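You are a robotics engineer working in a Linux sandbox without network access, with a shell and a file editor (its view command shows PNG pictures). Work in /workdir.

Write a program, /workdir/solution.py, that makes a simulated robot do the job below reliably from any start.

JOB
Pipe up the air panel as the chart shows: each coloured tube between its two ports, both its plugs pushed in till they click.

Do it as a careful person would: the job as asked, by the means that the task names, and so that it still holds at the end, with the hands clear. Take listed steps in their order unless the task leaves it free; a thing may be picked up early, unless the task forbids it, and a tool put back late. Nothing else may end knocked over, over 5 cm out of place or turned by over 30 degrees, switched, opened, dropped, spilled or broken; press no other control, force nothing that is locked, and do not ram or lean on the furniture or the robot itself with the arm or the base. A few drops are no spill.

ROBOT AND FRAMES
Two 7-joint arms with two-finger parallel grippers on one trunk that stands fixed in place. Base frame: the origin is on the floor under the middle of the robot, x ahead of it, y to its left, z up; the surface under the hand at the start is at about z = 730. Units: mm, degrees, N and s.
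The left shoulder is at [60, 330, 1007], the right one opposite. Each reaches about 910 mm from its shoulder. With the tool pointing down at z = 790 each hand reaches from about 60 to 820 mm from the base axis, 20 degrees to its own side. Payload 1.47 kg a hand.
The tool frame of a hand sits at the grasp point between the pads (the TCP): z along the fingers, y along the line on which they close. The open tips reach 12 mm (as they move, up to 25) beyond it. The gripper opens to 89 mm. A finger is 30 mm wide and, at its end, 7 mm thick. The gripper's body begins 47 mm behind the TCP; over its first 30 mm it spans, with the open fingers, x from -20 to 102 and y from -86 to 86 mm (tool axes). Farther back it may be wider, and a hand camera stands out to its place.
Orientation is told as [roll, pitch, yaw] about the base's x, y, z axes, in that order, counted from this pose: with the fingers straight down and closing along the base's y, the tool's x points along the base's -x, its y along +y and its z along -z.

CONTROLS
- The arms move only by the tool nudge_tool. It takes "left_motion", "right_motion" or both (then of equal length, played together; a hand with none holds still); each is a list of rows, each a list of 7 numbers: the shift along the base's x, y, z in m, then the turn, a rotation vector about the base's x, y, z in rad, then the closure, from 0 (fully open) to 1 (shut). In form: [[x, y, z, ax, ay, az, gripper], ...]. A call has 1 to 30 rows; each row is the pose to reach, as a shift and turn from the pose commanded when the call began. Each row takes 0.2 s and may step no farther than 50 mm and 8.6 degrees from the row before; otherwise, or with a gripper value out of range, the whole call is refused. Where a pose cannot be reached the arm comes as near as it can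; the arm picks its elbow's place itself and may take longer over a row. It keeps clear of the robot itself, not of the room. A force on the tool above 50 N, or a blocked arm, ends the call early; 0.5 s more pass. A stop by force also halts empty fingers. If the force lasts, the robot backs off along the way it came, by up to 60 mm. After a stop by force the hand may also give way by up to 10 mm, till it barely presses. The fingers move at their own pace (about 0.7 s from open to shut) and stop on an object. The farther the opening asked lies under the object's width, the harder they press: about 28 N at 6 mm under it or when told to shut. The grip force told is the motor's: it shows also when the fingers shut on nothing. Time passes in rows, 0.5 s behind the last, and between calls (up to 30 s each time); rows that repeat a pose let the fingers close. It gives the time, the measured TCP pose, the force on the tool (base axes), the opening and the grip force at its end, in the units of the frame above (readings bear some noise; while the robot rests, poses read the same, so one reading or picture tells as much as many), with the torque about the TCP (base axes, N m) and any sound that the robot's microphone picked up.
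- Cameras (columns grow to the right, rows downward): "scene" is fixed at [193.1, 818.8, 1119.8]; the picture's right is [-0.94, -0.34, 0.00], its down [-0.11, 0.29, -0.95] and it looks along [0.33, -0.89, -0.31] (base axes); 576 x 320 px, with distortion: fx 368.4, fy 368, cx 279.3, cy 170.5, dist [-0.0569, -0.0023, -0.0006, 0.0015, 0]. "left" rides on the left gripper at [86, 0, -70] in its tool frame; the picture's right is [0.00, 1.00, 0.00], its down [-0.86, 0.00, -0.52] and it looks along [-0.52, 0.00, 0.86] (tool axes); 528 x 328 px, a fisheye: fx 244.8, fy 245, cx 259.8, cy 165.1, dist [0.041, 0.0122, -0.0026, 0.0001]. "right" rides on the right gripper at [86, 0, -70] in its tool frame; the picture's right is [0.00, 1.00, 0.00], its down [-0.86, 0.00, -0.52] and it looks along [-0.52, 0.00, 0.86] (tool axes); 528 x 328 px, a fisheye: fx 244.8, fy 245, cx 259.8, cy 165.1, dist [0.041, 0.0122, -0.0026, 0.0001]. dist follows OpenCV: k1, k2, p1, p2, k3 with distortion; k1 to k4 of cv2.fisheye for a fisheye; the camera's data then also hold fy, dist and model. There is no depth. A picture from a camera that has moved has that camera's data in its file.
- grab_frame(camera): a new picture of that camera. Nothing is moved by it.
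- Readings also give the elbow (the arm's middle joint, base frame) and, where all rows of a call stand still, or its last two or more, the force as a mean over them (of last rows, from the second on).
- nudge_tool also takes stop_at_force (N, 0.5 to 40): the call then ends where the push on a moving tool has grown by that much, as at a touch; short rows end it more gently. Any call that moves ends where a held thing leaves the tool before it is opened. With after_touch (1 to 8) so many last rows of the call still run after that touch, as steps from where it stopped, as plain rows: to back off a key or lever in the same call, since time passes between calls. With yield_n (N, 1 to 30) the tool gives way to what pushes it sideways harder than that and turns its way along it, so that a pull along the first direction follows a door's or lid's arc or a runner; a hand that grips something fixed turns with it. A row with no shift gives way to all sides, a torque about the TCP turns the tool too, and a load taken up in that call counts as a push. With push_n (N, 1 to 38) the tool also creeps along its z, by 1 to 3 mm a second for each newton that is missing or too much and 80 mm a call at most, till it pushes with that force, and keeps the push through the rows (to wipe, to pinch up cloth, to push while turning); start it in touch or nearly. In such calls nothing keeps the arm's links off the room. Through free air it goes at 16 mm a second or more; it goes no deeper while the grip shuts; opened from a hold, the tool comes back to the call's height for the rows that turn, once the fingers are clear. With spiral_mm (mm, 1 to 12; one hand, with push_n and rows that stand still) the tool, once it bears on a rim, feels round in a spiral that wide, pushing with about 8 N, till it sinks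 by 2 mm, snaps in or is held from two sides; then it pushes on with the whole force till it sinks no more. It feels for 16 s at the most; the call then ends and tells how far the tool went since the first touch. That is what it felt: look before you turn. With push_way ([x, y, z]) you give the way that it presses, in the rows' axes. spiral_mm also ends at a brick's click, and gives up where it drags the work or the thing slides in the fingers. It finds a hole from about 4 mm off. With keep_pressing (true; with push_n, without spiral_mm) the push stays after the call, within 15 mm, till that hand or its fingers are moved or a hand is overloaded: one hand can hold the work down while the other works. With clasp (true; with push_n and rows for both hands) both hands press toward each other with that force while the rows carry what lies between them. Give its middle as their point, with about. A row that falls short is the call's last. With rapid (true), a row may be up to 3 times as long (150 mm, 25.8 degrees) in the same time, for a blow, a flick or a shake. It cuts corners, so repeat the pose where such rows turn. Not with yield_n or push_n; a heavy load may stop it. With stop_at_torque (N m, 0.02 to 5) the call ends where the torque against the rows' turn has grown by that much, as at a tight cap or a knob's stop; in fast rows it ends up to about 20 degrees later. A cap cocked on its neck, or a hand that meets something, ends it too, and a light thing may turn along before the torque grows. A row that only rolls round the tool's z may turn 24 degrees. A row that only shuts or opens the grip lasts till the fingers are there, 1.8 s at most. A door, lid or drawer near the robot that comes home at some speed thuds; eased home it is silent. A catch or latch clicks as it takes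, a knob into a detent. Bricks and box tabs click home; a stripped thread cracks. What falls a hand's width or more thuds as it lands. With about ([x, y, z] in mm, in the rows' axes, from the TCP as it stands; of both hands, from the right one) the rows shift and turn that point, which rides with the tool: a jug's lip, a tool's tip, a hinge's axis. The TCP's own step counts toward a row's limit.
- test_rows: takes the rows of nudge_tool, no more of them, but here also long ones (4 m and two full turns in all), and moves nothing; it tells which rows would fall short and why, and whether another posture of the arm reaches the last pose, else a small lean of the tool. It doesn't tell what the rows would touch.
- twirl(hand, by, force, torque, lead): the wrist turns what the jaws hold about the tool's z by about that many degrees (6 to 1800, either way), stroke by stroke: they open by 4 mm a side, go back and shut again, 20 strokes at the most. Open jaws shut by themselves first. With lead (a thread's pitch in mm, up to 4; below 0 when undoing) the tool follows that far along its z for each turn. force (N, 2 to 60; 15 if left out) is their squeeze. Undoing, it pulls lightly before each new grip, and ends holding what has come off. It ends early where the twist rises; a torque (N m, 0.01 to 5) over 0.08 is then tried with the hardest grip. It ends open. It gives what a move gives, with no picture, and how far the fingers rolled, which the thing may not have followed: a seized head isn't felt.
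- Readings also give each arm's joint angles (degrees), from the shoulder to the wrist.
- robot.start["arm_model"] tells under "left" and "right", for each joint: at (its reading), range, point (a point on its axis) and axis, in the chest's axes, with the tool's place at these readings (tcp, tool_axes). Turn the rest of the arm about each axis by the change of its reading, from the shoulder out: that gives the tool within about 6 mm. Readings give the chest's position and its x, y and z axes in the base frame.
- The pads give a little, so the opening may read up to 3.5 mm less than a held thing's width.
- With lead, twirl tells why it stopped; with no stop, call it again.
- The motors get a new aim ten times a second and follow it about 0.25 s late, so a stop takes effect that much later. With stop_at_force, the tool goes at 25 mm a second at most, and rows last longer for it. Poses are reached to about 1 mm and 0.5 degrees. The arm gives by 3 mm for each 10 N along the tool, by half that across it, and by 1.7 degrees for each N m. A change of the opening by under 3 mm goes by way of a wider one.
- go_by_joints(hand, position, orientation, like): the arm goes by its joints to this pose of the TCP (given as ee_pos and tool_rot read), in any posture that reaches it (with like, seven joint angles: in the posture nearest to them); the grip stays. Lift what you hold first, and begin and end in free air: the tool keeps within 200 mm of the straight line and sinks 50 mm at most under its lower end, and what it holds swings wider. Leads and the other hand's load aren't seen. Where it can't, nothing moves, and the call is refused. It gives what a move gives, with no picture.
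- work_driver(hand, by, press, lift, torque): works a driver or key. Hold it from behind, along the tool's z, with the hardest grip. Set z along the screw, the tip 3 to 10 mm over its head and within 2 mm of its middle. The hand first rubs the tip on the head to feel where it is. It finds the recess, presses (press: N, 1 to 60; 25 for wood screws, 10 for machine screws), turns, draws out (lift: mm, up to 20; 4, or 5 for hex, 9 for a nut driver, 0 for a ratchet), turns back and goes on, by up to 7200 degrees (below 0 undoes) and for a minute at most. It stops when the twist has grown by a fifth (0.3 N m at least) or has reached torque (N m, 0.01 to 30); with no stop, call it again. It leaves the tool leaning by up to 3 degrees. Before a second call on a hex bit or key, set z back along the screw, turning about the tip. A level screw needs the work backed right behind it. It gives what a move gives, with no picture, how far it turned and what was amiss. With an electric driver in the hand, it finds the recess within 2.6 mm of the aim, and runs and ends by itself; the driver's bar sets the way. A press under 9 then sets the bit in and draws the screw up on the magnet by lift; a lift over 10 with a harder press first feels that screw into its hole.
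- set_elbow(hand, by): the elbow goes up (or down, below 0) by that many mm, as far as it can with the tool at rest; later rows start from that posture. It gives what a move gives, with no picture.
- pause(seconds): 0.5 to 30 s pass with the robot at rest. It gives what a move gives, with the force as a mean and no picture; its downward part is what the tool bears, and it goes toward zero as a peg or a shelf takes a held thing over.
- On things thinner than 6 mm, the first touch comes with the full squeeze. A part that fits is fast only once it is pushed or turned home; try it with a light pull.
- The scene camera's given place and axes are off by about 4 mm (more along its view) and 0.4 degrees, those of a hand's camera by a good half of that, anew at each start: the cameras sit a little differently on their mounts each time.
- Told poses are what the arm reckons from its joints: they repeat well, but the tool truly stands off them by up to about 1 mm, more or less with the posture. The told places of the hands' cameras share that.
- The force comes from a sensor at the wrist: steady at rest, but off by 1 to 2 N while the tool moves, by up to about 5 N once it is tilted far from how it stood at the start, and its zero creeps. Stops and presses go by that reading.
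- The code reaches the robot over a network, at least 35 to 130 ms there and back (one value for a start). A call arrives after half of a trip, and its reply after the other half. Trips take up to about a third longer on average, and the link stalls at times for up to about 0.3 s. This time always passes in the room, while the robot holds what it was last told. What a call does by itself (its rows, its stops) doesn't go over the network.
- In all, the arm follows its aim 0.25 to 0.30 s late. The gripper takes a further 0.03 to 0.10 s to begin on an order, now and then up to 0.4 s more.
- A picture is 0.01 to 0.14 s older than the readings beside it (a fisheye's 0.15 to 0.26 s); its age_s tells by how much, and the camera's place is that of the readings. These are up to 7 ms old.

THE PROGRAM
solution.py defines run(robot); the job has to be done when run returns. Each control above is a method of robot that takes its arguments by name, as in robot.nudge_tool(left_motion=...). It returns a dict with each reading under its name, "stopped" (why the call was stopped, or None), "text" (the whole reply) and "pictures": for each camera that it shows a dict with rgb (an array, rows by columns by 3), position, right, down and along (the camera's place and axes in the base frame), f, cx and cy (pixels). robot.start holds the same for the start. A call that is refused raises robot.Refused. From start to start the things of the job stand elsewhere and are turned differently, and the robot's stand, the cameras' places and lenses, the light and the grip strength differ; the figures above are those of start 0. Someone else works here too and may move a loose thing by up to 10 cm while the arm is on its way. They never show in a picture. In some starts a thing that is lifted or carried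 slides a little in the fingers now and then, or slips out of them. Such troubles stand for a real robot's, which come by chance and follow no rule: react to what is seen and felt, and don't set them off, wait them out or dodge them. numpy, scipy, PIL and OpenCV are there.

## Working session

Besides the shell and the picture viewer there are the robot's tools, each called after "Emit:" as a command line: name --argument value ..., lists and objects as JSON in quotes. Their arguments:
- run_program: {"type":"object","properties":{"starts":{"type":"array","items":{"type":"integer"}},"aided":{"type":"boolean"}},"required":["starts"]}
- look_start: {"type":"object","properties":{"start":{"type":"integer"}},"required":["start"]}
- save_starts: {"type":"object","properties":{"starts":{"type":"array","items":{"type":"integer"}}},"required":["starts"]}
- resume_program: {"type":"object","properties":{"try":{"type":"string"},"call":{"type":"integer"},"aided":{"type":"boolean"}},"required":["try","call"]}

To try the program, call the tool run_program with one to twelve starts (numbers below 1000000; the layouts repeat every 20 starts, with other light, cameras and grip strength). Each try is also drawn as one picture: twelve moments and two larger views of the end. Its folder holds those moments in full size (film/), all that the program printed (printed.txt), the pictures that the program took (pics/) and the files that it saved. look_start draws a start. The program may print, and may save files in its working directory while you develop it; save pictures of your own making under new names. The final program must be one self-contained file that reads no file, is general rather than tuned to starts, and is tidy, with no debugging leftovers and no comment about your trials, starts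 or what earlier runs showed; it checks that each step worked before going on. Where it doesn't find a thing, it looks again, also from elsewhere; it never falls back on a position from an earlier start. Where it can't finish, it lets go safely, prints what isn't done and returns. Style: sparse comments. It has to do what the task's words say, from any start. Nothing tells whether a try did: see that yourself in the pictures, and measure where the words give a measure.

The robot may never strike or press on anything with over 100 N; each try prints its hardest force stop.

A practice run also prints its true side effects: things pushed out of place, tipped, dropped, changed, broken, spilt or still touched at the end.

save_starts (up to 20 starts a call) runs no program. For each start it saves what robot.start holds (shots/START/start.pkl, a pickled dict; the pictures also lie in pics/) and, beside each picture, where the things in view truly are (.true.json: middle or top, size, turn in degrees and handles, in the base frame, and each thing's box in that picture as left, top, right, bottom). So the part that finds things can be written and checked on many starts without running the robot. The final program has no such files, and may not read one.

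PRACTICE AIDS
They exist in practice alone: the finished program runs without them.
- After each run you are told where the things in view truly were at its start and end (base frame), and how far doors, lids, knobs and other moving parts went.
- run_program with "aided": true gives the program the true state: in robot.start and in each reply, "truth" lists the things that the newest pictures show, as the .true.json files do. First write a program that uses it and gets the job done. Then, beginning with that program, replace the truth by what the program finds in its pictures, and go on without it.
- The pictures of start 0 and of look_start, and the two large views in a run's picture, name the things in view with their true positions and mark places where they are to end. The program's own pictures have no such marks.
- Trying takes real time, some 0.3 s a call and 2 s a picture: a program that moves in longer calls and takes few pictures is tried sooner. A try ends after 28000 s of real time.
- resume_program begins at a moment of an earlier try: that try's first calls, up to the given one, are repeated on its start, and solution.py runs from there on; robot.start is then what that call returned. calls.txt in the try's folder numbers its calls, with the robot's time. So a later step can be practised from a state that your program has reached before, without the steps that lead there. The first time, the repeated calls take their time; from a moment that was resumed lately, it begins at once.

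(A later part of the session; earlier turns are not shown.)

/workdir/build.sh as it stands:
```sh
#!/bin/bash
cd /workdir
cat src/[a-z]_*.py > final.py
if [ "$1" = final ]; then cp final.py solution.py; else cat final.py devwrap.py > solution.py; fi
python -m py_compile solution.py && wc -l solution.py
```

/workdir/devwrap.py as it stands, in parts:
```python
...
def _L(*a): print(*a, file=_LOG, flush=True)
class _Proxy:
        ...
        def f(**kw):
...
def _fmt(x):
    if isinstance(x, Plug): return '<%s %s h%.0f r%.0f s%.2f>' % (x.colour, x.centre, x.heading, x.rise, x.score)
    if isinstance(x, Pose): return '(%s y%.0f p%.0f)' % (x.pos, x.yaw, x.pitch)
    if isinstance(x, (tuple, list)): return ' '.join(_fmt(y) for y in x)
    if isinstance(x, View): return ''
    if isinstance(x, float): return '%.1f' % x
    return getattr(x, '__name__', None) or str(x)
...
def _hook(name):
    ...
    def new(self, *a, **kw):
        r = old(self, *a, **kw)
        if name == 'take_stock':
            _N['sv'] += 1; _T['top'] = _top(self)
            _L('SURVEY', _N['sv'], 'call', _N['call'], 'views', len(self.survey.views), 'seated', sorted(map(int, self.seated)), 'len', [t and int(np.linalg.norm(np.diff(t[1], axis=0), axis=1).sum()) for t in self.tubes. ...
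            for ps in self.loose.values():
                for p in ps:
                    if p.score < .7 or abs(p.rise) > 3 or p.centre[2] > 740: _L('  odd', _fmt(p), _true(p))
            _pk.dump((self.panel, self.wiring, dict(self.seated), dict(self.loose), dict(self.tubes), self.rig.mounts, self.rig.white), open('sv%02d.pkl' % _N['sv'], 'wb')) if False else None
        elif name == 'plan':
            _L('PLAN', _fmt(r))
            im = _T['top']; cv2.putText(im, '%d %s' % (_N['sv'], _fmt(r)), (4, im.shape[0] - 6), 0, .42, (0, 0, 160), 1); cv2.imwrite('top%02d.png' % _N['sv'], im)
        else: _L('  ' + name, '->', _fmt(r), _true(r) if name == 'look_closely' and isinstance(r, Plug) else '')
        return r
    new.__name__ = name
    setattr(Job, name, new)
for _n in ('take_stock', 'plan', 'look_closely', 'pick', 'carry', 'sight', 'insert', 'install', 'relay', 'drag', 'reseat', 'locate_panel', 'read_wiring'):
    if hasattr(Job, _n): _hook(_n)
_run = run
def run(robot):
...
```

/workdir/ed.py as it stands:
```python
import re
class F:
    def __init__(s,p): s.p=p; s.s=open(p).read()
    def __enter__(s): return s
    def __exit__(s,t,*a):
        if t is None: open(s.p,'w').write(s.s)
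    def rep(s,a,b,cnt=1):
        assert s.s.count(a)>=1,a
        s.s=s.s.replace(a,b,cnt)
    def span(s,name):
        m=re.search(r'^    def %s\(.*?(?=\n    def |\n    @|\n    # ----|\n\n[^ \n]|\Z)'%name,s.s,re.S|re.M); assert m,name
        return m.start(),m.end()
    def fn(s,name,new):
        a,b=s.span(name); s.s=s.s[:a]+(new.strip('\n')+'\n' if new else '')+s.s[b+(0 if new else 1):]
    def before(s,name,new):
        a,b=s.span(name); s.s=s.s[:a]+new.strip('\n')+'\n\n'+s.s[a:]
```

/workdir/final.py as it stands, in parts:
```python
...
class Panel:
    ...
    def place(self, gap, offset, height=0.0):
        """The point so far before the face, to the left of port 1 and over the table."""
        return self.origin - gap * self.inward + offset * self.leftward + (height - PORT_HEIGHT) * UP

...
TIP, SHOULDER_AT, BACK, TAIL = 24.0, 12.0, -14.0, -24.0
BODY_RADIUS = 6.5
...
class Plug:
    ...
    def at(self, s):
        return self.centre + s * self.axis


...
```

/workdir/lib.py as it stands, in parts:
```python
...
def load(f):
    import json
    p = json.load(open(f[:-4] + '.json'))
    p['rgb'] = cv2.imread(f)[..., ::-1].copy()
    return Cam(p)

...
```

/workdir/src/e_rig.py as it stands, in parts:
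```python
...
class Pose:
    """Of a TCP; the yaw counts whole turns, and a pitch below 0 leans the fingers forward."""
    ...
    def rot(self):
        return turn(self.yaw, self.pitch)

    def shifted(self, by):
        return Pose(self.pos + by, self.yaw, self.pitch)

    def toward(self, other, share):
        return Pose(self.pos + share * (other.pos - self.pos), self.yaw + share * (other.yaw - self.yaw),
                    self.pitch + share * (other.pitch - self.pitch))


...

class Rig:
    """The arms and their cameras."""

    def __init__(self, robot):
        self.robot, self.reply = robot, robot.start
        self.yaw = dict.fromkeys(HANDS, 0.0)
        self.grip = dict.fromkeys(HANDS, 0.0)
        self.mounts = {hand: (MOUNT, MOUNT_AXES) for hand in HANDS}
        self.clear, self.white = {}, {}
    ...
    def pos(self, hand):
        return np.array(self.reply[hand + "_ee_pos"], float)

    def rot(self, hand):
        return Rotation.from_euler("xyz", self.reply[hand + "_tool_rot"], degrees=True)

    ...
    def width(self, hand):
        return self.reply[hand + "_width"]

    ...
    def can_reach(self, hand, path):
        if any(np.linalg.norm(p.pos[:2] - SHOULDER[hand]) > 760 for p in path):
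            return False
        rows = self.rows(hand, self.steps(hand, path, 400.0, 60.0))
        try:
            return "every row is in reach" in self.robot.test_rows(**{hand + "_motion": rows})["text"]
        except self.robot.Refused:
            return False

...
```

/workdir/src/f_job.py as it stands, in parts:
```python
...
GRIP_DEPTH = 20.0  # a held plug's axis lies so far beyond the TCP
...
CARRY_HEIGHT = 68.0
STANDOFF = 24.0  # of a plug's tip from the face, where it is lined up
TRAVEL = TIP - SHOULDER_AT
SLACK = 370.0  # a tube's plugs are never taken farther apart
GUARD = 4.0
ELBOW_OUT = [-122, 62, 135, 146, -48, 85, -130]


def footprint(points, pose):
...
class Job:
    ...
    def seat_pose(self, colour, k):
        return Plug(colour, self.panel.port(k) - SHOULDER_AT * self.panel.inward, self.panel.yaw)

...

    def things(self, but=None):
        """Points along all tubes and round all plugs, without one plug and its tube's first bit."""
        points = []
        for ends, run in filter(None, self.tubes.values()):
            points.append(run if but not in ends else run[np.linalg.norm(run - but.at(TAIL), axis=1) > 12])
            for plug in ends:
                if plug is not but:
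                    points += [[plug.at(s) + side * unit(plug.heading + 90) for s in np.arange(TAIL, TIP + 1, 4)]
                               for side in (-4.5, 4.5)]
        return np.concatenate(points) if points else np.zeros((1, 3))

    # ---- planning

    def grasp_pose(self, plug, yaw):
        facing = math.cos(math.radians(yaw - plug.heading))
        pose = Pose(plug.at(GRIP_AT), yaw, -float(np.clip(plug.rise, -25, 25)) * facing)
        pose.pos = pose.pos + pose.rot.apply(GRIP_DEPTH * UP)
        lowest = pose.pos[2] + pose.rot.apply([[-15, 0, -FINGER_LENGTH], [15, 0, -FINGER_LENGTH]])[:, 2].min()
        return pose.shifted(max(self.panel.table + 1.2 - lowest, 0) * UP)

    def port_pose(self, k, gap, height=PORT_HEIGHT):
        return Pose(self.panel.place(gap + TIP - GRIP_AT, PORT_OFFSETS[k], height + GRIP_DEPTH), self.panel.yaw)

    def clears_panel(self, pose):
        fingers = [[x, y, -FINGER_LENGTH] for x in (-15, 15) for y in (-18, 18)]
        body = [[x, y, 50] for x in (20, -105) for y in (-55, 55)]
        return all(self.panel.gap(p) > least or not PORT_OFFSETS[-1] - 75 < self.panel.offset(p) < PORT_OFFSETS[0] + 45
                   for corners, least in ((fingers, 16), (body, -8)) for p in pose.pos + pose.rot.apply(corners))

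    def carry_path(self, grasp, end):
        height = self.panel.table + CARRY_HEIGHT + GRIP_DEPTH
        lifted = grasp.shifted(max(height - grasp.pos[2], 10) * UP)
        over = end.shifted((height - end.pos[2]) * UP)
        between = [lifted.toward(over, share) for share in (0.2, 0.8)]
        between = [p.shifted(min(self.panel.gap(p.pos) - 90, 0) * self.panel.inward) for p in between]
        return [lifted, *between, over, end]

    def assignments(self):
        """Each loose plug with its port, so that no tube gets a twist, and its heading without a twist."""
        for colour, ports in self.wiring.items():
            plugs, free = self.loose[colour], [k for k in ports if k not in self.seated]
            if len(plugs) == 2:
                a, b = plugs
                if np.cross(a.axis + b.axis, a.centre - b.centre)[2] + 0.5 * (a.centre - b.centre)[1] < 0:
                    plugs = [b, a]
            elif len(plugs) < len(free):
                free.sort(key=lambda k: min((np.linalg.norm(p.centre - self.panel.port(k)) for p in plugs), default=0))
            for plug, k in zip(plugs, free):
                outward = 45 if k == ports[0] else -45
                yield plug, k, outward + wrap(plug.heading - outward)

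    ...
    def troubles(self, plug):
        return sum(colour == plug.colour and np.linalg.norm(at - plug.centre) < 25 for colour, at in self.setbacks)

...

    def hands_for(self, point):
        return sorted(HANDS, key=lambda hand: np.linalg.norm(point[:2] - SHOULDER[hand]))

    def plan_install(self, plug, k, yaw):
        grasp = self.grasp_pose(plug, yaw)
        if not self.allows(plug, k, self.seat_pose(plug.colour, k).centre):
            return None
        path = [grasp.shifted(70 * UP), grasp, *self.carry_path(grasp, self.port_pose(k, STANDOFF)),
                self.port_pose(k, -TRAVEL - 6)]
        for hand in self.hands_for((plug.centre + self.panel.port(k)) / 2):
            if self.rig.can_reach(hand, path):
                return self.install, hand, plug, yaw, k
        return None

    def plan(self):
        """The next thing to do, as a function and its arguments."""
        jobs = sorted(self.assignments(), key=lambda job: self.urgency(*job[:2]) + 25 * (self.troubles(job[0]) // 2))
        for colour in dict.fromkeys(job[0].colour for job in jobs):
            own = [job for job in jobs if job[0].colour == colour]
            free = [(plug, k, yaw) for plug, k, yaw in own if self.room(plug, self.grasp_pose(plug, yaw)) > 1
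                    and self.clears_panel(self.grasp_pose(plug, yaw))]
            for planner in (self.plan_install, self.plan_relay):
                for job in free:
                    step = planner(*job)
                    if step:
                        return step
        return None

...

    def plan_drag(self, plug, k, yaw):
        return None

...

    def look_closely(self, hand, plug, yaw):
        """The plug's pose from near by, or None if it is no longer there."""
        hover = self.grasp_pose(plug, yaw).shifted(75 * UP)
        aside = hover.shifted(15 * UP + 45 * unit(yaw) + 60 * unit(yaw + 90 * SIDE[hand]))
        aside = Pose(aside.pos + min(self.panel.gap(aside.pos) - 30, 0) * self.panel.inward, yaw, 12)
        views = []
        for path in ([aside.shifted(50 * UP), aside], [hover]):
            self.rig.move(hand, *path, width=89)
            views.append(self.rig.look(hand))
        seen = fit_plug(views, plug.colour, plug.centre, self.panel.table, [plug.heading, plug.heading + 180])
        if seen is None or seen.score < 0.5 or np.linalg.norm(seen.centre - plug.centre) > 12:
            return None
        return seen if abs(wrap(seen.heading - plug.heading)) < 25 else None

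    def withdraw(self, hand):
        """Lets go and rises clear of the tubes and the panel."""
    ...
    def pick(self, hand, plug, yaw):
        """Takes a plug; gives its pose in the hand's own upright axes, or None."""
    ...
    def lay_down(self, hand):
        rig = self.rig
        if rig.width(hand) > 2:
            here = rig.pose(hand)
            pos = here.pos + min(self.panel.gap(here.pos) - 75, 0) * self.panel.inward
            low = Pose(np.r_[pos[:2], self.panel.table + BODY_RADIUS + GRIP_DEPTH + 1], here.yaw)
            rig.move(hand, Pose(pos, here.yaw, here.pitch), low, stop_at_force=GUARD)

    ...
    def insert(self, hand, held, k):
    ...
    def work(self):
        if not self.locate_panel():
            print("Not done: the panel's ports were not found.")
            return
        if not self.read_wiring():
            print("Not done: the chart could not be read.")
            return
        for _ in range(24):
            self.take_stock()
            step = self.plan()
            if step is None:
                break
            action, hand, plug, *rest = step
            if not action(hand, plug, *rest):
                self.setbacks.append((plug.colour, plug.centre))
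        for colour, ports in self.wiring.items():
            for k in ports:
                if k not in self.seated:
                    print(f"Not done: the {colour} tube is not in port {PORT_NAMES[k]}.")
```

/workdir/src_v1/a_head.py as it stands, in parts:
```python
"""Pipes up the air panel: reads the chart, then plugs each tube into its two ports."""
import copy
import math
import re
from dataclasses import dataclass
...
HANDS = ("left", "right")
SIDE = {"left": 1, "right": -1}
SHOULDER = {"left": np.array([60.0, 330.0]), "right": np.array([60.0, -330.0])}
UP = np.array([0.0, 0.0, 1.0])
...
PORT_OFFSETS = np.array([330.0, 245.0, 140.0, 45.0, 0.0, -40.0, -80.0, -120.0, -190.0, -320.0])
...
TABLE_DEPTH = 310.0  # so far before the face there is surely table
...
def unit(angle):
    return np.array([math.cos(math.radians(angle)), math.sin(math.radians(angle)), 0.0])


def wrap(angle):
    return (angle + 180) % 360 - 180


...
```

View /workdir/start0/pics/000_scene.png

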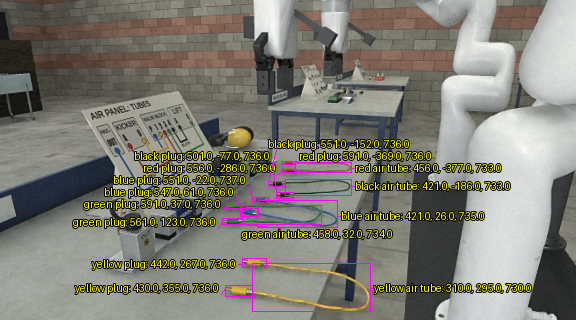

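View /workdir/v/a.png

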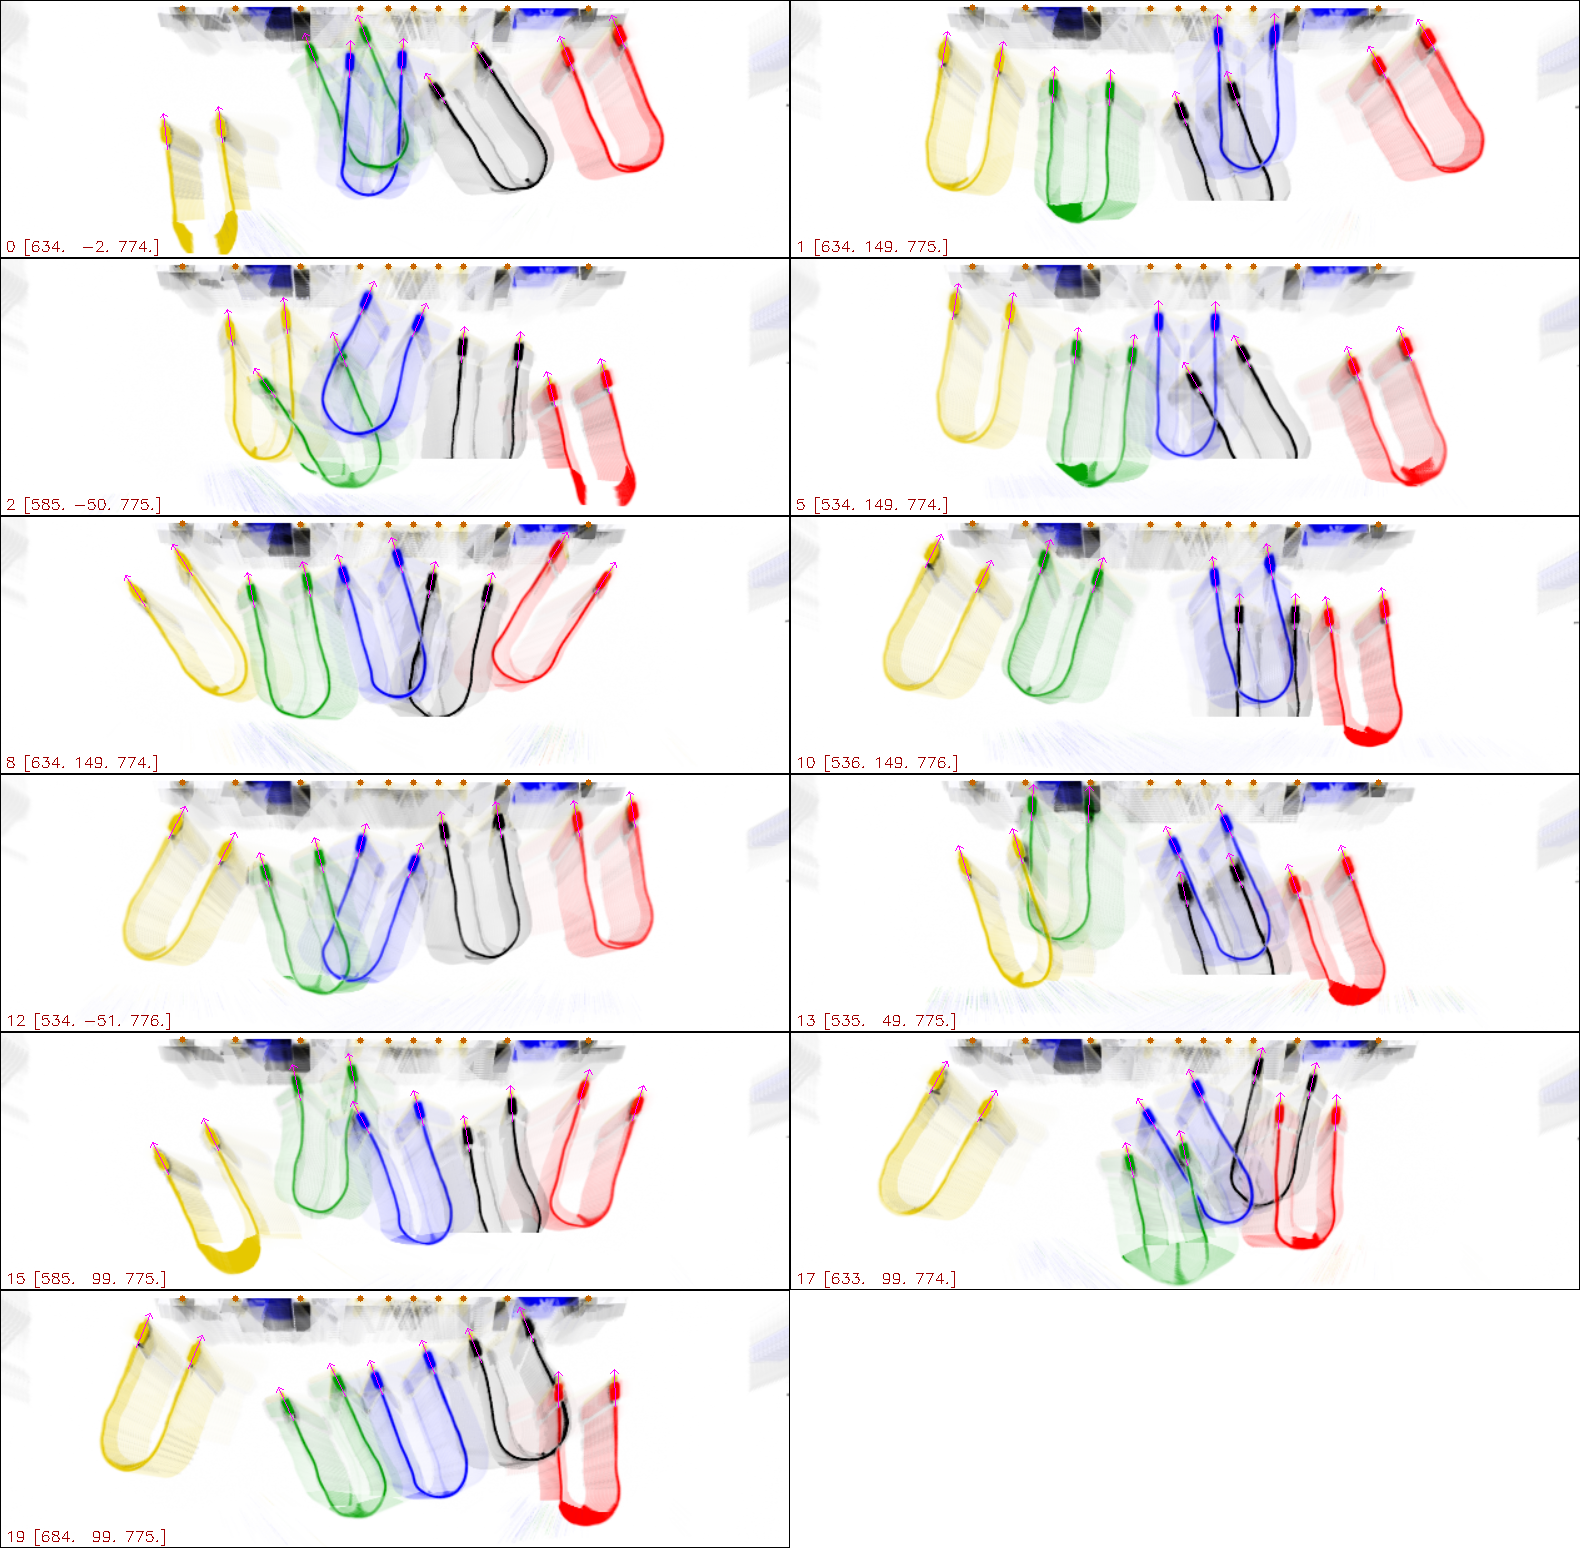

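```bash
cd /workdir; cat kin.py | head -40; python - <<'E'
import pickle,numpy as np
np.set_printoptions(precision=1,suppress=True)
s=pickle.load(open('shots/0/start.pkl','rb'))
m=s['arm_model']['left']
print(m.keys() if isinstance(m,dict) else type(m))
for k,v in m.items():
    if k=='joints':
        for j in v: print(j)
    else: print(k,v)
E
```

```text
import pickle,numpy as np
from scipy.spatial.transform import Rotation as Ro
from scipy.optimize import least_squares
np.set_printoptions(precision=0,suppress=True,linewidth=200)
S=pickle.load(open('shots/0/start.pkl','rb'))
def fk(hand,q,all=False):
    m=S['arm_model'][hand]; R=np.eye(3); t=np.zeros(3); P=[]
    for a,p,ax,v in zip(m['at'],m['point'],m['axis'],q):
        p=np.array(p); r=Ro.from_rotvec(np.array(ax)*np.radians(v-a)).as_matrix()
        P.append(R@p+t+[0,0,1007]); t=R@(p-r@p)+t; R=R@r
    out=R@np.array(m['tcp'])+t+[0,0,1007], R@np.array(m['tool_axes']).T
    return (*out,P) if all else out
def swivel(hand,q):
    _,_,P=fk(hand,q,True); s,e,w=P[0],P[3],P[4]
    n=(w-s)/np.linalg.norm(w-s); u=np.array([0,0,1.])-n*n[2]; u/=np.linalg.norm(u); v=np.cross(u,n)*(1 if hand=='left' else -1)
    return np.degrees(np.arctan2((e-s)@v,(e-s)@u))
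if __name__=='__main__':
    import sys
    R=pickle.load(open(sys.argv[1]+'/rec.pkl','rb')); a,b=int(sys.argv[2]),int(sys.argv[3]); last={}
    for i,(n,s) in enumerate(R):
        if n in('grab_frame','test_rows') or s=='refused' or not a<=i+1<=b: continue
        for h in sys.argv[4:]:
            p=np.array(s[h+'_ee_pos']); q=np.array(s[h+'_joint angles'])
            if h in last and np.abs(q-last[h]).max()<3: continue
            last[h]=q
            print(i+1,n[:2],h[0],p,np.array(s[h+'_tool_rot'][1:]),q,'psi %.0f'%swivel(h,q))
dict_keys(['at', 'range', 'point', 'axis', 'slides', 'tcp', 'tool_axes'])
at [39.09, -17.09, -14.56, 118.87, -4.32, 77.65, -153.95]
range [[-175.0, 175.0], [-116.0, 118.0], [-175.0, 175.0], [-3.0, 181.0], [-175.0, 175.0], [-95.0, 178.0], [-175.0, 175.0]]
point [[60.0, 330.0, 0.0], [60.0, 330.0, 0.0], [-6.8, 384.3, 280.1], [39.2, 363.9, 295.0], [357.2, 214.9, 297.7], [357.2, 214.9, 297.7], [425.5, 181.4, 200.8]]
axis [[0.0, 0.0, -1.0], [0.6305, 0.7762, 0.0], [0.2281, -0.1853, -0.9559], [0.4237, 0.9028, -0.0739], [-0.8778, 0.4293, 0.2125], [0.4393, 0.8983, -0.0003], [-0.0011, 0.0008, 1.0]]
slides [False, False, False, False, False, False, False]
tcp [425.7, 181.3, 51.0]
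tool_axes [[-1.0, 0.0002, -0.0011], [0.0002, 1.0, -0.0008], [0.0011, -0.0008, -1.0]]
```

```bash
cd /workdir; cp -r src src_v2; python - <<'E'
from ed import F
with F('src/a_head.py') as f:
    f.rep('''SHOULDER = {"left": np.array([60.0, 330.0]), "right": np.array([60.0, -330.0])}''',
          '''SHOULDER = {"left": np.array([60.0, 330.0, 1007.0]), "right": np.array([60.0, -330.0, 1007.0])}''')
with F('src/e_rig.py') as f:
    f.rep('''class Rig:''','''def spare_reach(hand, pose):
    """Roughly how much farther the arm could stretch at a pose."""
    back = pose.rot.apply(UP)
    wrist = pose.pos + 247 * back - SHOULDER[hand]
    return 636 - math.hypot(wrist @ back, np.linalg.norm(np.cross(wrist, back)) - 76)


class Rig:''')
    f.rep('''        if any(np.linalg.norm(p.pos[:2] - SHOULDER[hand]) > 760 for p in path):''','''        if any(spare_reach(hand, pose) < -10 for pose in path):''')
with F('src/f_job.py') as f:
    f.rep('''GUARD = 4.0
''','''GUARD = 4.0
LEAN = -45.0  # of the hand from which a tube hangs
HANG = 491.0  # from that hand down to the far plug's tip
''')
    f.fn('carry_path','''
    def carry_path(self, start, end):
        """Over the tubes from one pose to another, away from the panel."""
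        height = self.panel.table + CARRY_HEIGHT + GRIP_DEPTH
        lifted = start.shifted(max(height - start.pos[2], 0) * UP)
        over = end.shifted((height - end.pos[2]) * UP)
        return [lifted, *(self.set_back(lifted.toward(over, share), 90) for share in (0.2, 0.8)), over, end]

    def set_back(self, pose, gap):
        return pose.shifted(min(self.panel.gap(pose.pos) - gap, 0) * self.panel.inward)

    def haul_path(self, hand, grasp, landing):
        """Lifts a tube till it hangs free, and lays it down again from its far plug on."""
        top, ahead = self.panel.table + HANG + 35, unit(landing.heading)
        lifted = grasp.shifted(90 * UP)
        middle = self.set_back(lifted, 120).pos
        way = middle - SHOULDER[hand]
        leaning = Pose(middle + 40 * UP, 0.5 * math.degrees(math.atan2(way[1], way[0])), LEAN)
        hung = leaning.shifted((top - leaning.pos[2]) * UP)
        while spare_reach(hand, hung) < 15:
            hung = hung.shifted(-0.03 * way * [1, 1, 0])
        over = Pose(np.r_[(landing.centre + 45 * ahead)[:2], top], landing.heading, LEAN)
        touch = over.shifted(-35 * UP)
        return [lifted, leaning, hung, over, touch, Pose(touch.pos - 170 * (ahead + UP), landing.heading, LEAN / 3)]
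''')
    for n in ('assignments','allows','urgency','plan_install','plan','spots','plan_relay','plan_drag','hands_for'): f.fn(n,'')
    f.before('look_closely','''
    def grasps(self, colour):
        """The ways in which a hand can take a loose plug of a colour, as hand, plug and yaw."""
        for plug in self.loose[colour]:
            for hand in HANDS:
                for flip in (0, 180):
                    yaw = 120 * SIDE[hand] + wrap(plug.heading + flip - 120 * SIDE[hand])
                    pose = self.grasp_pose(plug, yaw)
                    if spare_reach(hand, pose) > 0 and self.clears_panel(pose) and self.room(plug, pose) > 1:
                        yield hand, plug, yaw

    def takers(self, k):
        return [hand for hand in HANDS if spare_reach(hand, self.port_pose(k, -TRAVEL - 6)) > 0]

    def sites(self, colour, k, anchor=None):
        """Places where a plug bound for a port may lie, each with a cost for how crowded it is."""
        things = cKDTree(self.things(colour)[:, :2])
        side = 1 if k == self.wiring[colour][0] else -1
        for gap, offset, swing in itertools.product(range(90, 291, 20), range(-480, 481, 15), (0, 40, 80)):
            site = Plug(colour, self.panel.place(gap, offset, BODY_RADIUS), self.panel.yaw + side * swing)
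            if site.centre[0] < 330 or gap + 70 * math.cos(math.radians(swing)) > TABLE_DEPTH:
                continue
            if anchor is not None:
                apart = site.centre - anchor
                if apart @ self.panel.leftward * side < 70 + 1.5 * swing or np.linalg.norm(apart) > 340:
                    continue
            if all(spare_reach(hand, Pose(site.centre + GRIP_DEPTH * UP)) < 40 for hand in self.takers(k)):
                continue
            room = things.query([site.at(s)[:2] for s in (-40, -10, 20)])[0].min()
            yield 10 * max(50 - room, 0) + 0.2 * abs(offset - PORT_OFFSETS[k]) + 0.3 * swing + 0.1 * gap, site

    def moves(self, colour):
        """Whatever might bring a tube on, as cost, action and its arguments."""
        ports = self.wiring[colour]
        free = [k for k in ports if k not in self.seated]
        seats = {k: self.seat_pose(colour, k).centre for k in ports}
        sites = {k: sorted(self.sites(colour, k, seats[other]), key=lambda pair: pair[0])
                 for k, other in (ports, ports[::-1]) if k in free}
        for hand, plug, yaw in self.grasps(colour):
            grasp = self.grasp_pose(plug, yaw)
            flipped = abs(wrap(yaw - plug.heading)) > 90
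            base = 150 * self.troubles(plug) + 0.5 * abs(yaw) + 4 * max(12 - self.room(plug, grasp), 0)
            base += max(60 - spare_reach(hand, grasp), 0)
            for k, other in (ports, ports[::-1]):
                if k not in free:
                    continue
                ends = [(0, self.port_pose(k, STANDOFF), k)] if hand in self.takers(k) and not flipped else []
                spots = [(600 + cost, Pose(site.centre + GRIP_DEPTH * UP, site.heading + 180 * flipped * SIDE[hand]), None)
                         for cost, site in sites[k] if np.linalg.norm(site.centre - plug.centre) > 50]
                ends += [spot for spot in spots if spare_reach(hand, spot[1]) > 10 and self.clears_panel(spot[1])][:9:4]
                for cost, end, port in ends:
                    if other not in free:
                        yield base + cost, (hand, plug, yaw, None, end, port)
                        continue
                    landings = [(c, s) for c, s in sites[other] if s.heading * SIDE[hand] > -50]
                    landings = ((c, s) for c, s in landings if spare_reach(hand, self.haul_path(hand, grasp, s)[3]) > 5)
                    for extra, landing in itertools.islice(landings, 0, 9, 4):
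                        yield base + cost + extra, (hand, plug, yaw, landing, end, port)

    def route(self, hand, grasp, landing, end):
        haul = self.haul_path(hand, grasp, landing) if landing else []
        return haul, self.carry_path(haul[-1] if haul else grasp, end)

    def plan(self):
        """The arguments of the next transfer."""
        waiting = [colour for colour in ("black", "green", "red", "blue", "yellow") if self.loose[colour]]
        for colour in sorted(waiting, key=lambda c: c not in self.seated.values()):
            for _, move in sorted(self.moves(colour), key=lambda pair: pair[0])[:20]:
                hand, plug, yaw, landing, end, k = move
                grasp = self.grasp_pose(plug, yaw)
                path = [grasp.shifted(70 * UP), grasp, *itertools.chain(*self.route(hand, grasp, landing, end))]
                if self.rig.can_reach(hand, path + ([] if k is None else [self.port_pose(k, -TRAVEL - 6)])):
                    return move
        return None

    # ---- handling
''')
    f.fn('things','''
    def things(self, but=None):
        """Points along all tubes and round all plugs, without one colour, or one plug and its tube's first bit."""
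        points = []
        for ends, run in (tube for colour, tube in self.tubes.items() if tube and colour != but):
            points.append(run if but not in ends else run[np.linalg.norm(run - but.at(TAIL), axis=1) > 12])
            for plug in ends:
                if plug is not but:
                    points += [[plug.at(s) + side * unit(plug.heading + 90) for s in np.arange(TAIL, TIP + 1, 4)]
                               for side in (-4.5, 4.5)]
        return np.concatenate(points) if points else np.zeros((1, 3))
''')
    f.fn('carry','''
    def carry(self, hand, landing, end):
        rig = self.rig
        haul, path = self.route(hand, rig.pose(hand), landing, end)
        if haul:
            lifted, leaning, hung, over, touch, drawn = haul
            if not (rig.move(hand, lifted, stop_at_force=GUARD) and rig.move(hand, leaning)
                    and rig.move(hand, hung, stop_at_force=GUARD) and rig.move(hand, over, stop_at_force=GUARD + 1)):
                return False
            self.peek("over", landing)
            rig.move(hand, touch, drawn, stride=20)
            self.peek("drawn", landing)
            rig.move(hand, *path[:-1], stride=20)
            self.peek("end", landing)
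            path = path[-1:]
        arrived = rig.move(hand, *path, stop_at_force=GUARD) or np.linalg.norm(rig.pos(hand) - end.pos) < 5
        return arrived and rig.width(hand) > 10
''')
    f.fn('install','''
    def transfer(self, hand, plug, yaw, landing, end, k):
        """Takes a plug to a port or to a spot on the table; with a landing, its mate is laid there first."""
        held = self.pick(hand, plug, yaw)
        arrived = held is not None and self.carry(hand, landing, end)
        done = arrived and (k is None or self.insert(hand, held, k))
        if done and k is not None:
            self.seated[k] = plug.colour
        elif not done and held is not None:
            self.lay_down(hand)
        self.withdraw(hand)
        return done
''')
    f.fn('relay','')
    f.rep('''            action, hand, plug, *rest = step
            if not action(hand, plug, *rest):
                self.setbacks.append((plug.colour, plug.centre))''','''            if not self.transfer(*step):
                self.setbacks.append((step[1].colour, step[1].centre))
                if len(self.setbacks) > 2:
                    break''')
    f.rep('for _ in range(24):','for _ in range(16):')
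with F('src/a_head.py') as f:
    f.rep('import copy\n','import copy\nimport itertools\n')
    f.rep('from scipy.spatial.transform','from scipy.spatial import cKDTree\nfrom scipy.spatial.transform')
with F('devwrap.py') as f:
    f.rep("'install', 'relay', 'drag',","'transfer', 'drag',")
    f.rep('''_run = run''','''def _peek(self, tag, landing):
    tr = self.rig.robot.grab_frame(camera='scene').get('truth', [])
    ps = [t for t in tr if t['name'] == landing.colour + ' plug']
    _L('  PEEK', tag, _fmt(landing), [(t['centre'], int((t['yaw'] + 270) % 360 - 180), t.get('tilt')) for t in ps])
Job.peek = _peek
_run = run''')
    f.rep('''im = _T['top']; cv2.putText(im, '%d %s' % (_N['sv'], _fmt(r)), (4, im.shape[0] - 6), 0, .42, (0, 0, 160), 1);''',
    '''im = _T['top']
            px = lambda P: (im.shape[1] - int((P[1] - self.survey.low[1]) / 2 * 1.5), im.shape[0] - int((P[0] - self.survey.low[0]) / 2 * 1.5))
            if r:
                cv2.circle(im, px(r[1].centre), 13, (0, 0, 255), 1); cv2.circle(im, px(r[4].pos), 6, (255, 0, 0), 1)
                if r[3]: cv2.arrowedLine(im, px(r[3].at(-24)), px(r[3].at(30)), (0, 140, 255), 2)
            cv2.putText(im, '%d %s' % (_N['sv'], r and '%s %s yaw %.0f port %s' % (r[0], r[1].colour, r[2], r[5])), (4, im.shape[0] - 6), 0, .5, (0, 0, 160), 1);''')
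E
grep -n "# ---- " src/f_job.py; ./build.sh
cat > t11.py <<'E'
from devlib import *
L=pickle.load(open('lay.pkl','rb'))
for s,(o,yaw,plugs,runs) in L.items():
    j=Job(Dummy); j.panel=Panel(o,yaw); j.wiring={'blue':(0,3),'red':(1,5),'yellow':(2,4),'green':(6,9),'black':(7,8)}
    for c,v in plugs.items():
        j.loose[c]=[Plug(c,*q) for q in v]; j.tubes[c]=(j.loose[c],runs[c]) if c in runs else None
    t=time.time(); out=[]
    for c in ('black','green','red','blue','yellow'):
        m=sorted(j.moves(c),key=lambda p:p[0])
        out.append('%s:%s'%(c,m and '%d %s k%s h%.0f'%(m[0][0],m[0][1][0][0],m[0][1][5],m[0][1][3].heading)))
    print(s,o.round(),*out,'%.1fs'%(time.time()-t))
E
python t11.py
```

```text
34:    # ---- looking
115:    # ---- planning
166:    # ---- handling
242:    # ---- handling
1150 solution.py
0 [634.  -2. 774.] black:25 r k8 h-0 green:85 r k9 h40 red:44 r k5 h-0 blue:10 l k3 h-0 yellow:22 l k4 h-0 2.3s
1 [634. 149. 775.] black:23 l k7 h-0 green:23 l k6 h-0 red:94 l k1 h-0 blue:24 l k0 h-0 yellow:34 l k2 h-0 2.4s
2 [585. -50. 775.] black:11 r k8 h-0 green:48 r k6 h-0 red:219 r k5 h-0 blue:20 l k3 h-0 yellow:14 l k4 h-0 2.7s
5 [534. 149. 774.] black:23 l k8 h-0 green:29 l k9 h-0 red:29 l k5 h-0 blue:36 l k3 h-0 yellow:30 l k4 h-0 2.5s
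8 [634. 149. 774.] black:18 l k8 h-0 green:30 l k6 h-0 red:207 l k1 h-0 blue:17 l k0 h-0 yellow:54 l k4 h-0 2.0s
10 [536. 149. 776.] black:53 l k8 h-0 green:34 l k9 h-0 red:21 l k1 h-0 blue:12 l k0 h-0 yellow:22 l k2 h-0 1.7s
12 [534. -51. 776.] black:13 r k8 h-0 green:32 r k6 h-0 red:95 r k5 h-0 blue:16 l k0 h-0 yellow:49 l k4 h-0 2.2s
13 [535.  49. 775.] black:[] green:33 r k6 h-0 red:41 l k1 h-0 blue:21 l k0 h-0 yellow:30 l k4 h-0 1.5s
15 [585.  99. 775.] black:10 l k8 h-0 green:133 r k6 h-0 red:64 l k5 h-0 blue:20 l k3 h-0 yellow:35 l k4 h-0 2.8s
17 [633.  99. 774.] black:40 r k7 h-0 green:16 r k6 h-0 red:11 l k5 h-0 blue:22 l k0 h-0 yellow:25 l k4 h-0 3.0s
19 [684.  99. 775.] black:20 r k7 h0 green:129 l k6 h0 red:996 r kNone h0 blue:25 l k0 h0 yellow:37 l k4 h0 2.2s
```

```bash
cd /workdir; sed -n 162,170p src/f_job.py; sed -i '166,167d' src/f_job.py; ./build.sh
```

```text
    def mate(self, plug):
        return next((end for end in (self.tubes[plug.colour] or [[]])[0] if end is not plug), None)

    # ---- handling

    def grasps(self, colour):
        """The ways in which a hand can take a loose plug of a colour, as hand, plug and yaw."""
        for plug in self.loose[colour]:
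1148 solution.py
```

Emit:
run_program --starts '[0,2,13,17]' --aided true

```text
start 0: the program ran to its end; ended at 523 s after 246 calls; force stops 0; side effects: none; picture: runs/012_start0/film.png
truly, at the start (base frame, mm): blue air tube middle [421.0, 26.0, 735.0]; blue plug middle [547.0, 61.0, 736.0], turned -92.0 degrees; blue plug middle [551.0, -22.0, 737.0], turned -92.0 degrees; red air tube middle [456.0, -377.0, 733.0]; red plug middle [556.0, -286.0, 736.0], turned -67.0 degrees; red plug middle [591.0, -369.0, 736.0], turned -67.0 degrees; yellow air tube middle [310.0, 295.0, 730.0]; yellow plug middle [430.0, 355.0, 736.0], turned -82.0 degrees; yellow plug middle [442.0, 267.0, 736.0], turned -82.0 degrees; green air tube middle [458.0, 32.0, 734.0]; green plug middle [561.0, 123.0, 736.0], turned -67.0 degrees; green plug middle [591.0, 37.0, 736.0], turned -68.0 degrees; black air tube middle [421.0, -186.0, 733.0]; black plug middle [501.0, -77.0, 736.0], turned -56.0 degrees; black plug middle [551.0, -152.0, 736.0], turned -56.0 degrees
truly, at the end (base frame, mm): blue air tube middle [455.0, 63.0, 733.0]; blue plug middle [569.0, 62.0, 737.0], turned 109.0 degrees; blue plug middle [578.0, 37.0, 738.0], turned 63.0 degrees; red air tube middle [519.0, 102.0, 753.0]; red plug middle [624.0, 245.0, 775.0], turned -90.0 degrees; red plug middle [624.0, -40.0, 775.0], turned -90.0 degrees; yellow air tube middle [500.0, 73.0, 753.0]; yellow plug middle [624.0, 140.0, 775.0], turned -90.0 degrees; yellow plug middle [623.0, 0.0, 775.0], turned -90.0 degrees; green air tube middle [510.0, -199.0, 755.0]; green plug middle [624.0, -80.0, 775.0], turned -90.0 degrees; green plug middle [624.0, -320.0, 775.0], turned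 -90.0 degrees; black air tube middle [501.0, -163.0, 750.0]; black plug middle [624.0, -120.0, 775.0], turned -90.0 degrees; black plug middle [624.0, -190.0, 775.0], turned -90.0 degrees
Not done: the blue tube is not in port OUT.
Not done: the blue tube is not in port P.

start 2: the program ran to its end; ended at 607 s after 347 calls; force stops 0; side effects: none; picture: runs/012_start2/film.png
truly, at the start (base frame, mm): blue air tube middle [393.0, -11.0, 736.0]; blue plug middle [527.0, -15.0, 736.0], turned -113.0 degrees; blue plug middle [492.0, -98.0, 736.0], turned -113.0 degrees; red air tube middle [269.0, -387.0, 731.0]; red plug middle [381.0, -312.0, 736.0], turned -76.0 degrees; red plug middle [403.0, -398.0, 736.0], turned -76.0 degrees; yellow air tube middle [362.0, 148.0, 733.0]; yellow plug middle [479.0, 202.0, 736.0], turned -83.0 degrees; yellow plug middle [498.0, 114.0, 736.0], turned -83.0 degrees; green air tube middle [307.0, 27.0, 733.0]; green plug middle [392.0, 145.0, 737.0], turned -54.0 degrees; green plug middle [446.0, 26.0, 736.0], turned -68.0 degrees; black air tube middle [323.0, -203.0, 733.0]; black plug middle [454.0, -169.0, 736.0], turned -95.0 degrees; black plug middle [446.0, -259.0, 736.0], turned -95.0 degrees
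truly, at the end (base frame, mm): blue air tube middle [470.0, 137.0, 753.0]; blue plug middle [574.0, 280.0, 775.0], turned -90.0 degrees; blue plug middle [574.0, -5.0, 775.0], turned -90.0 degrees; red air tube middle [268.0, -388.0, 731.0]; red plug middle [381.0, -323.0, 737.0], turned -83.0 degrees; red plug middle [403.0, -398.0, 736.0], turned -76.0 degrees; yellow air tube middle [467.0, 25.0, 754.0]; yellow plug middle [574.0, -50.0, 775.0], turned -90.0 degrees; yellow plug middle [574.0, 90.0, 775.0], turned -90.0 degrees; green air tube middle [461.0, -245.0, 753.0]; green plug middle [574.0, -130.0, 775.0], turned -90.0 degrees; green plug middle [574.0, -370.0, 775.0], turned -90.0 degrees; black air tube middle [469.0, -226.0, 753.0]; black plug middle [574.0, -240.0, 775.0], turned -90.0 degrees; black plug middle [574.0, -170.0, 775.0], turned -90.0 degrees
Not done: the red tube is not in port kicker A.
Not done: the red tube is not in port 2.

start 13: the program ran to its end; ended at 407 s after 218 calls; force stops 0; side effects: none; picture: runs/012_start13/film.png
truly, at the start (base frame, mm): blue air tube middle [332.0, -37.0, 733.0]; blue plug middle [431.0, 56.0, 736.0], turned -66.0 degrees; blue plug middle [467.0, -26.0, 736.0], turned -66.0 degrees; red air tube middle [264.0, -220.0, 733.0]; red plug middle [369.0, -136.0, 736.0], turned -71.0 degrees; red plug middle [399.0, -221.0, 736.0], turned -71.0 degrees; yellow air tube middle [290.0, 309.0, 734.0]; yellow plug middle [398.0, 391.0, 736.0], turned -72.0 degrees; yellow plug middle [426.0, 305.0, 737.0], turned -73.0 degrees; green air tube middle [366.0, 242.0, 733.0]; green plug middle [495.0, 283.0, 736.0], turned -92.0 degrees; green plug middle [492.0,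 193.0, 736.0], turned -92.0 degrees; black air tube middle [253.0, -41.0, 733.0]; black plug middle [358.0, 41.0, 736.0], turned -76.0 degrees; black plug middle [388.0, -43.0, 736.0], turned -68.0 degrees; tube chart middle [773.0, 68.0, 863.0], turned -78.0 degrees
truly, at the end (base frame, mm): blue air tube middle [419.0, 237.0, 753.0]; blue plug middle [524.0, 380.0, 775.0], turned -90.0 degrees; blue plug middle [524.0, 95.0, 775.0], turned -90.0 degrees; red air tube middle [264.0, -220.0, 733.0]; red plug middle [369.0, -136.0, 737.0], turned -70.0 degrees; red plug middle [399.0, -221.0, 737.0], turned -71.0 degrees; yellow air tube middle [292.0, 306.0, 733.0]; yellow plug middle [398.0, 391.0, 736.0], turned -72.0 degrees; yellow plug middle [426.0, 304.0, 737.0], turned -67.0 degrees; green air tube middle [412.0, -156.0, 757.0]; green plug middle [524.0, -270.0, 775.0], turned 89.0 degrees; green plug middle [524.0, -30.0, 775.0], turned -90.0 degrees; black air tube middle [399.0, -113.0, 754.0]; black plug middle [524.0, -70.0, 775.0], turned -90.0 degrees; black plug middle [523.0, -140.0, 775.0], turned -90.0 degrees
Not done: the red tube is not in port kicker A.
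Not done: the red tube is not in port 2.
Not done: the yellow tube is not in port kicker B.
Not done: the yellow tube is not in port 1.

start 17: the program ran to its end; ended at 603 s after 283 calls; force stops 0; side effects: none; picture: runs/012_start17/film.png
truly, at the start (base frame, mm): blue air tube middle [422.0, 44.0, 734.0]; blue plug middle [510.0, 147.0, 736.0], turned -59.0 degrees; blue plug middle [555.0, 69.0, 736.0], turned -64.0 degrees; red air tube middle [385.0, -103.0, 734.0]; red plug middle [514.0, -62.0, 736.0], turned -93.0 degrees; red plug middle [511.0, -152.0, 736.0], turned -92.0 degrees; yellow air tube middle [437.0, 511.0, 733.0]; yellow plug middle [570.0, 484.0, 736.0], turned -121.0 degrees; yellow plug middle [523.0, 406.0, 736.0], turned -121.0 degrees; green air tube middle [322.0, 107.0, 731.0]; green plug middle [437.0, 177.0, 736.0], turned -78.0 degrees; green plug middle [456.0, 91.0, 737.0], turned -78.0 degrees; black air tube middle [452.0, -41.0, 734.0]; black plug middle [589.0, -28.0, 736.0], turned -105.0 degrees; black plug middle [564.0, -114.0, 736.0], turned -102.0 degrees
truly, at the end (base frame, mm): blue air tube middle [408.0, 15.0, 733.0]; blue plug middle [508.0, 148.0, 737.0], turned -56.0 degrees; blue plug middle [542.0, -68.0, 737.0], turned -96.0 degrees; red air tube middle [519.0, 202.0, 752.0]; red plug middle [624.0, 345.0, 775.0], turned -90.0 degrees; red plug middle [624.0, 60.0, 775.0], turned -90.0 degrees; yellow air tube middle [503.0, 166.0, 765.0]; yellow plug middle [624.0, 100.0, 775.0], turned 90.0 degrees; yellow plug middle [623.0, 240.0, 775.0], turned -90.0 degrees; green air tube middle [511.0, -96.0, 753.0]; green plug middle [624.0, 20.0, 775.0], turned -90.0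 degrees; green plug middle [624.0, -220.0, 775.0], turned -90.0 degrees; black air tube middle [503.0, -67.0, 771.0]; black plug middle [624.0, -20.0, 775.0], turned -90.0 degrees; black plug middle [624.0, -90.0, 775.0], turned 90.0 degrees
Not done: the blue tube is not in port OUT.
Not done: the blue tube is not in port P.
```

```bash
cd /workdir; grep -hE "PEEK (over|end)" runs/012_start*/log.txt | cut -c1-170 | sed 's/ r0 s0.00//; s/\.0//g'; python tops.py runs/012_start0
```

```text
  PEEK over <black [ 544.  -196.5  736.3] h-0> [([608, -197, 1249], -2, 135), ([541, -178, 789], 175, 3)]
  PEEK end <black [ 544.  -196.5  736.3] h-0> [([589, -122, 799], 0, 90), ([540, -194, 737], 4, 90)]
  PEEK over <green [ 443.8 -271.2  736.3] h-0> [([509, -271, 1247], -3, 134), ([466, -242, 786], 177, 4)]
  PEEK end <green [ 443.8 -271.2  736.3] h-0> [([589, -82, 796], 0, 90), ([444, -255, 737], -39, 90)]
  PEEK over <red [484.9 148.7 736.3] h-0> [([501, 116, 785], -178, 5), ([548, 148, 1248], 1, 135)]
  PEEK end <red [484.9 148.7 736.3] h-0> [([485, 135, 737], 6, 90), ([588, -41, 801], 0, 91)]
  PEEK over <yellow [424.5  -1.1 736.3] h-0> [([488, 0, 1248], 1, 134), ([437, 32, 787], -179, 5)]
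  PEEK end <yellow [424.5  -1.1 736.3] h-0> [([588, 139, 799], 0, 89), ([413, 6, 737], -40, 90)]
  PEEK over <green [ 443.3 -280.6  735.9] h-0> [([457, -241, 788], 177, 7), ([508, -281, 1248], -1, 135)]
  PEEK end <green [ 443.3 -280.6  735.9] h-0> [([438, -259, 737], 163, 90), ([488, -31, 798], 0, 90)]
  PEEK over <blue [443.5  94.4 735.9] h-0> [([506, 95, 1246], -1, 135), ([434, 79, 785], 178, 4)]
  PEEK end <blue [443.5  94.4 735.9] h-0> [([486, 379, 797], 0, 91), ([428, 97, 737], -46, 90)]
  PEEK over <black [343.4 -55.6 735.9] h-0> [([382, 29, 795], 174, 14), ([409, -56, 1247], 0, 135)]
  PEEK end <black [343.4 -55.6 735.9] h-0> [([355, -36, 737], 31, 90), ([488, -141, 797], 0, 90)]
  PEEK over <black [ 543.7 -215.9  735.5] h-0> [([585, -235, 784], 178, 6), ([608, -215, 1246], 0, 135)]
  PEEK end <black [ 543.7 -215.9  735.5] h-0> [([503, -219, 737], 129, 90), ([568, -42, 824], 0, 92)]
  PEEK over <black [544.1  24.1 735.5] h-0> [([535, -2, 791], 11, 8), ([609, 23, 1248], -172, 135)]
  PEEK end <black [544.1  24.1 735.5] h-0> [([531, 11, 737], 12, 90), ([589, -91, 798], -180, 90)]
  PEEK over <green [ 543.6 -230.9  735.5] h-0> [([607, -229, 1248], 4, 135), ([529, -102, 807], 172, 29)]
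  PEEK end <green [ 543.6 -230.9  735.5] h-0> [([587, 19, 799], 0, 91), ([512, -86, 766], -149, 99)]
  PEEK over <red [544.6 339.1 735.5] h-0> [([556, 311, 784], -180, 4), ([608, 339, 1247], -1, 135)]
  PEEK end <red [544.6 339.1 735.5] h-0> [([539, 320, 737], 40, 90), ([587, 58, 799], 0, 90)]
  PEEK over <yellow [484.1  39.2 735.5] h-0> [([501, 81, 789], 178, 7), ([548, 39, 1248], 1, 134)]
  PEEK end <yellow [484.1  39.2 735.5] h-0> [([485, 65, 737], 139, 90), ([587, 239, 798], 0, 90)]
  PEEK over <black [ 494.2 -170.8  735.8] h-0> [([558, -172, 1247], -2, 135), ([482, -179, 787], 177, 3)]
  PEEK end <black [ 494.2 -170.8  735.8] h-0> [([537, -241, 798], 0, 90), ([485, -171, 737], 54, 90)]
  PEEK over <green [ 494.2 -335.8  735.8] h-0> [([558, -336, 1247], -1, 133), ([499, -308, 787], 176, 4)]
  PEEK end <green [ 494.2 -335.8  735.8] h-0> [([537, -130, 798], 0, 89), ([477, -320, 737], -26, 90)]
  PEEK over <blue [494.2  -5.8 735.8] h-0> [([559, -6, 1246], -6, 135), ([482, 6, 786], 173, 6)]
  PEEK end <blue [494.2  -5.8 735.8] h-0> [([538, 278, 798], 0, 90), ([475, 16, 737], -45, 90)]
  PEEK over <yellow [474.2 -50.8 735.8] h-0> [([482, -11, 788], 178, 6), ([539, -51, 1247], 0, 135)]
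  PEEK end <yellow [474.2 -50.8 735.8] h-0> [([467, -35, 737], -71, 90), ([538, 88, 799], 0, 90)]
```

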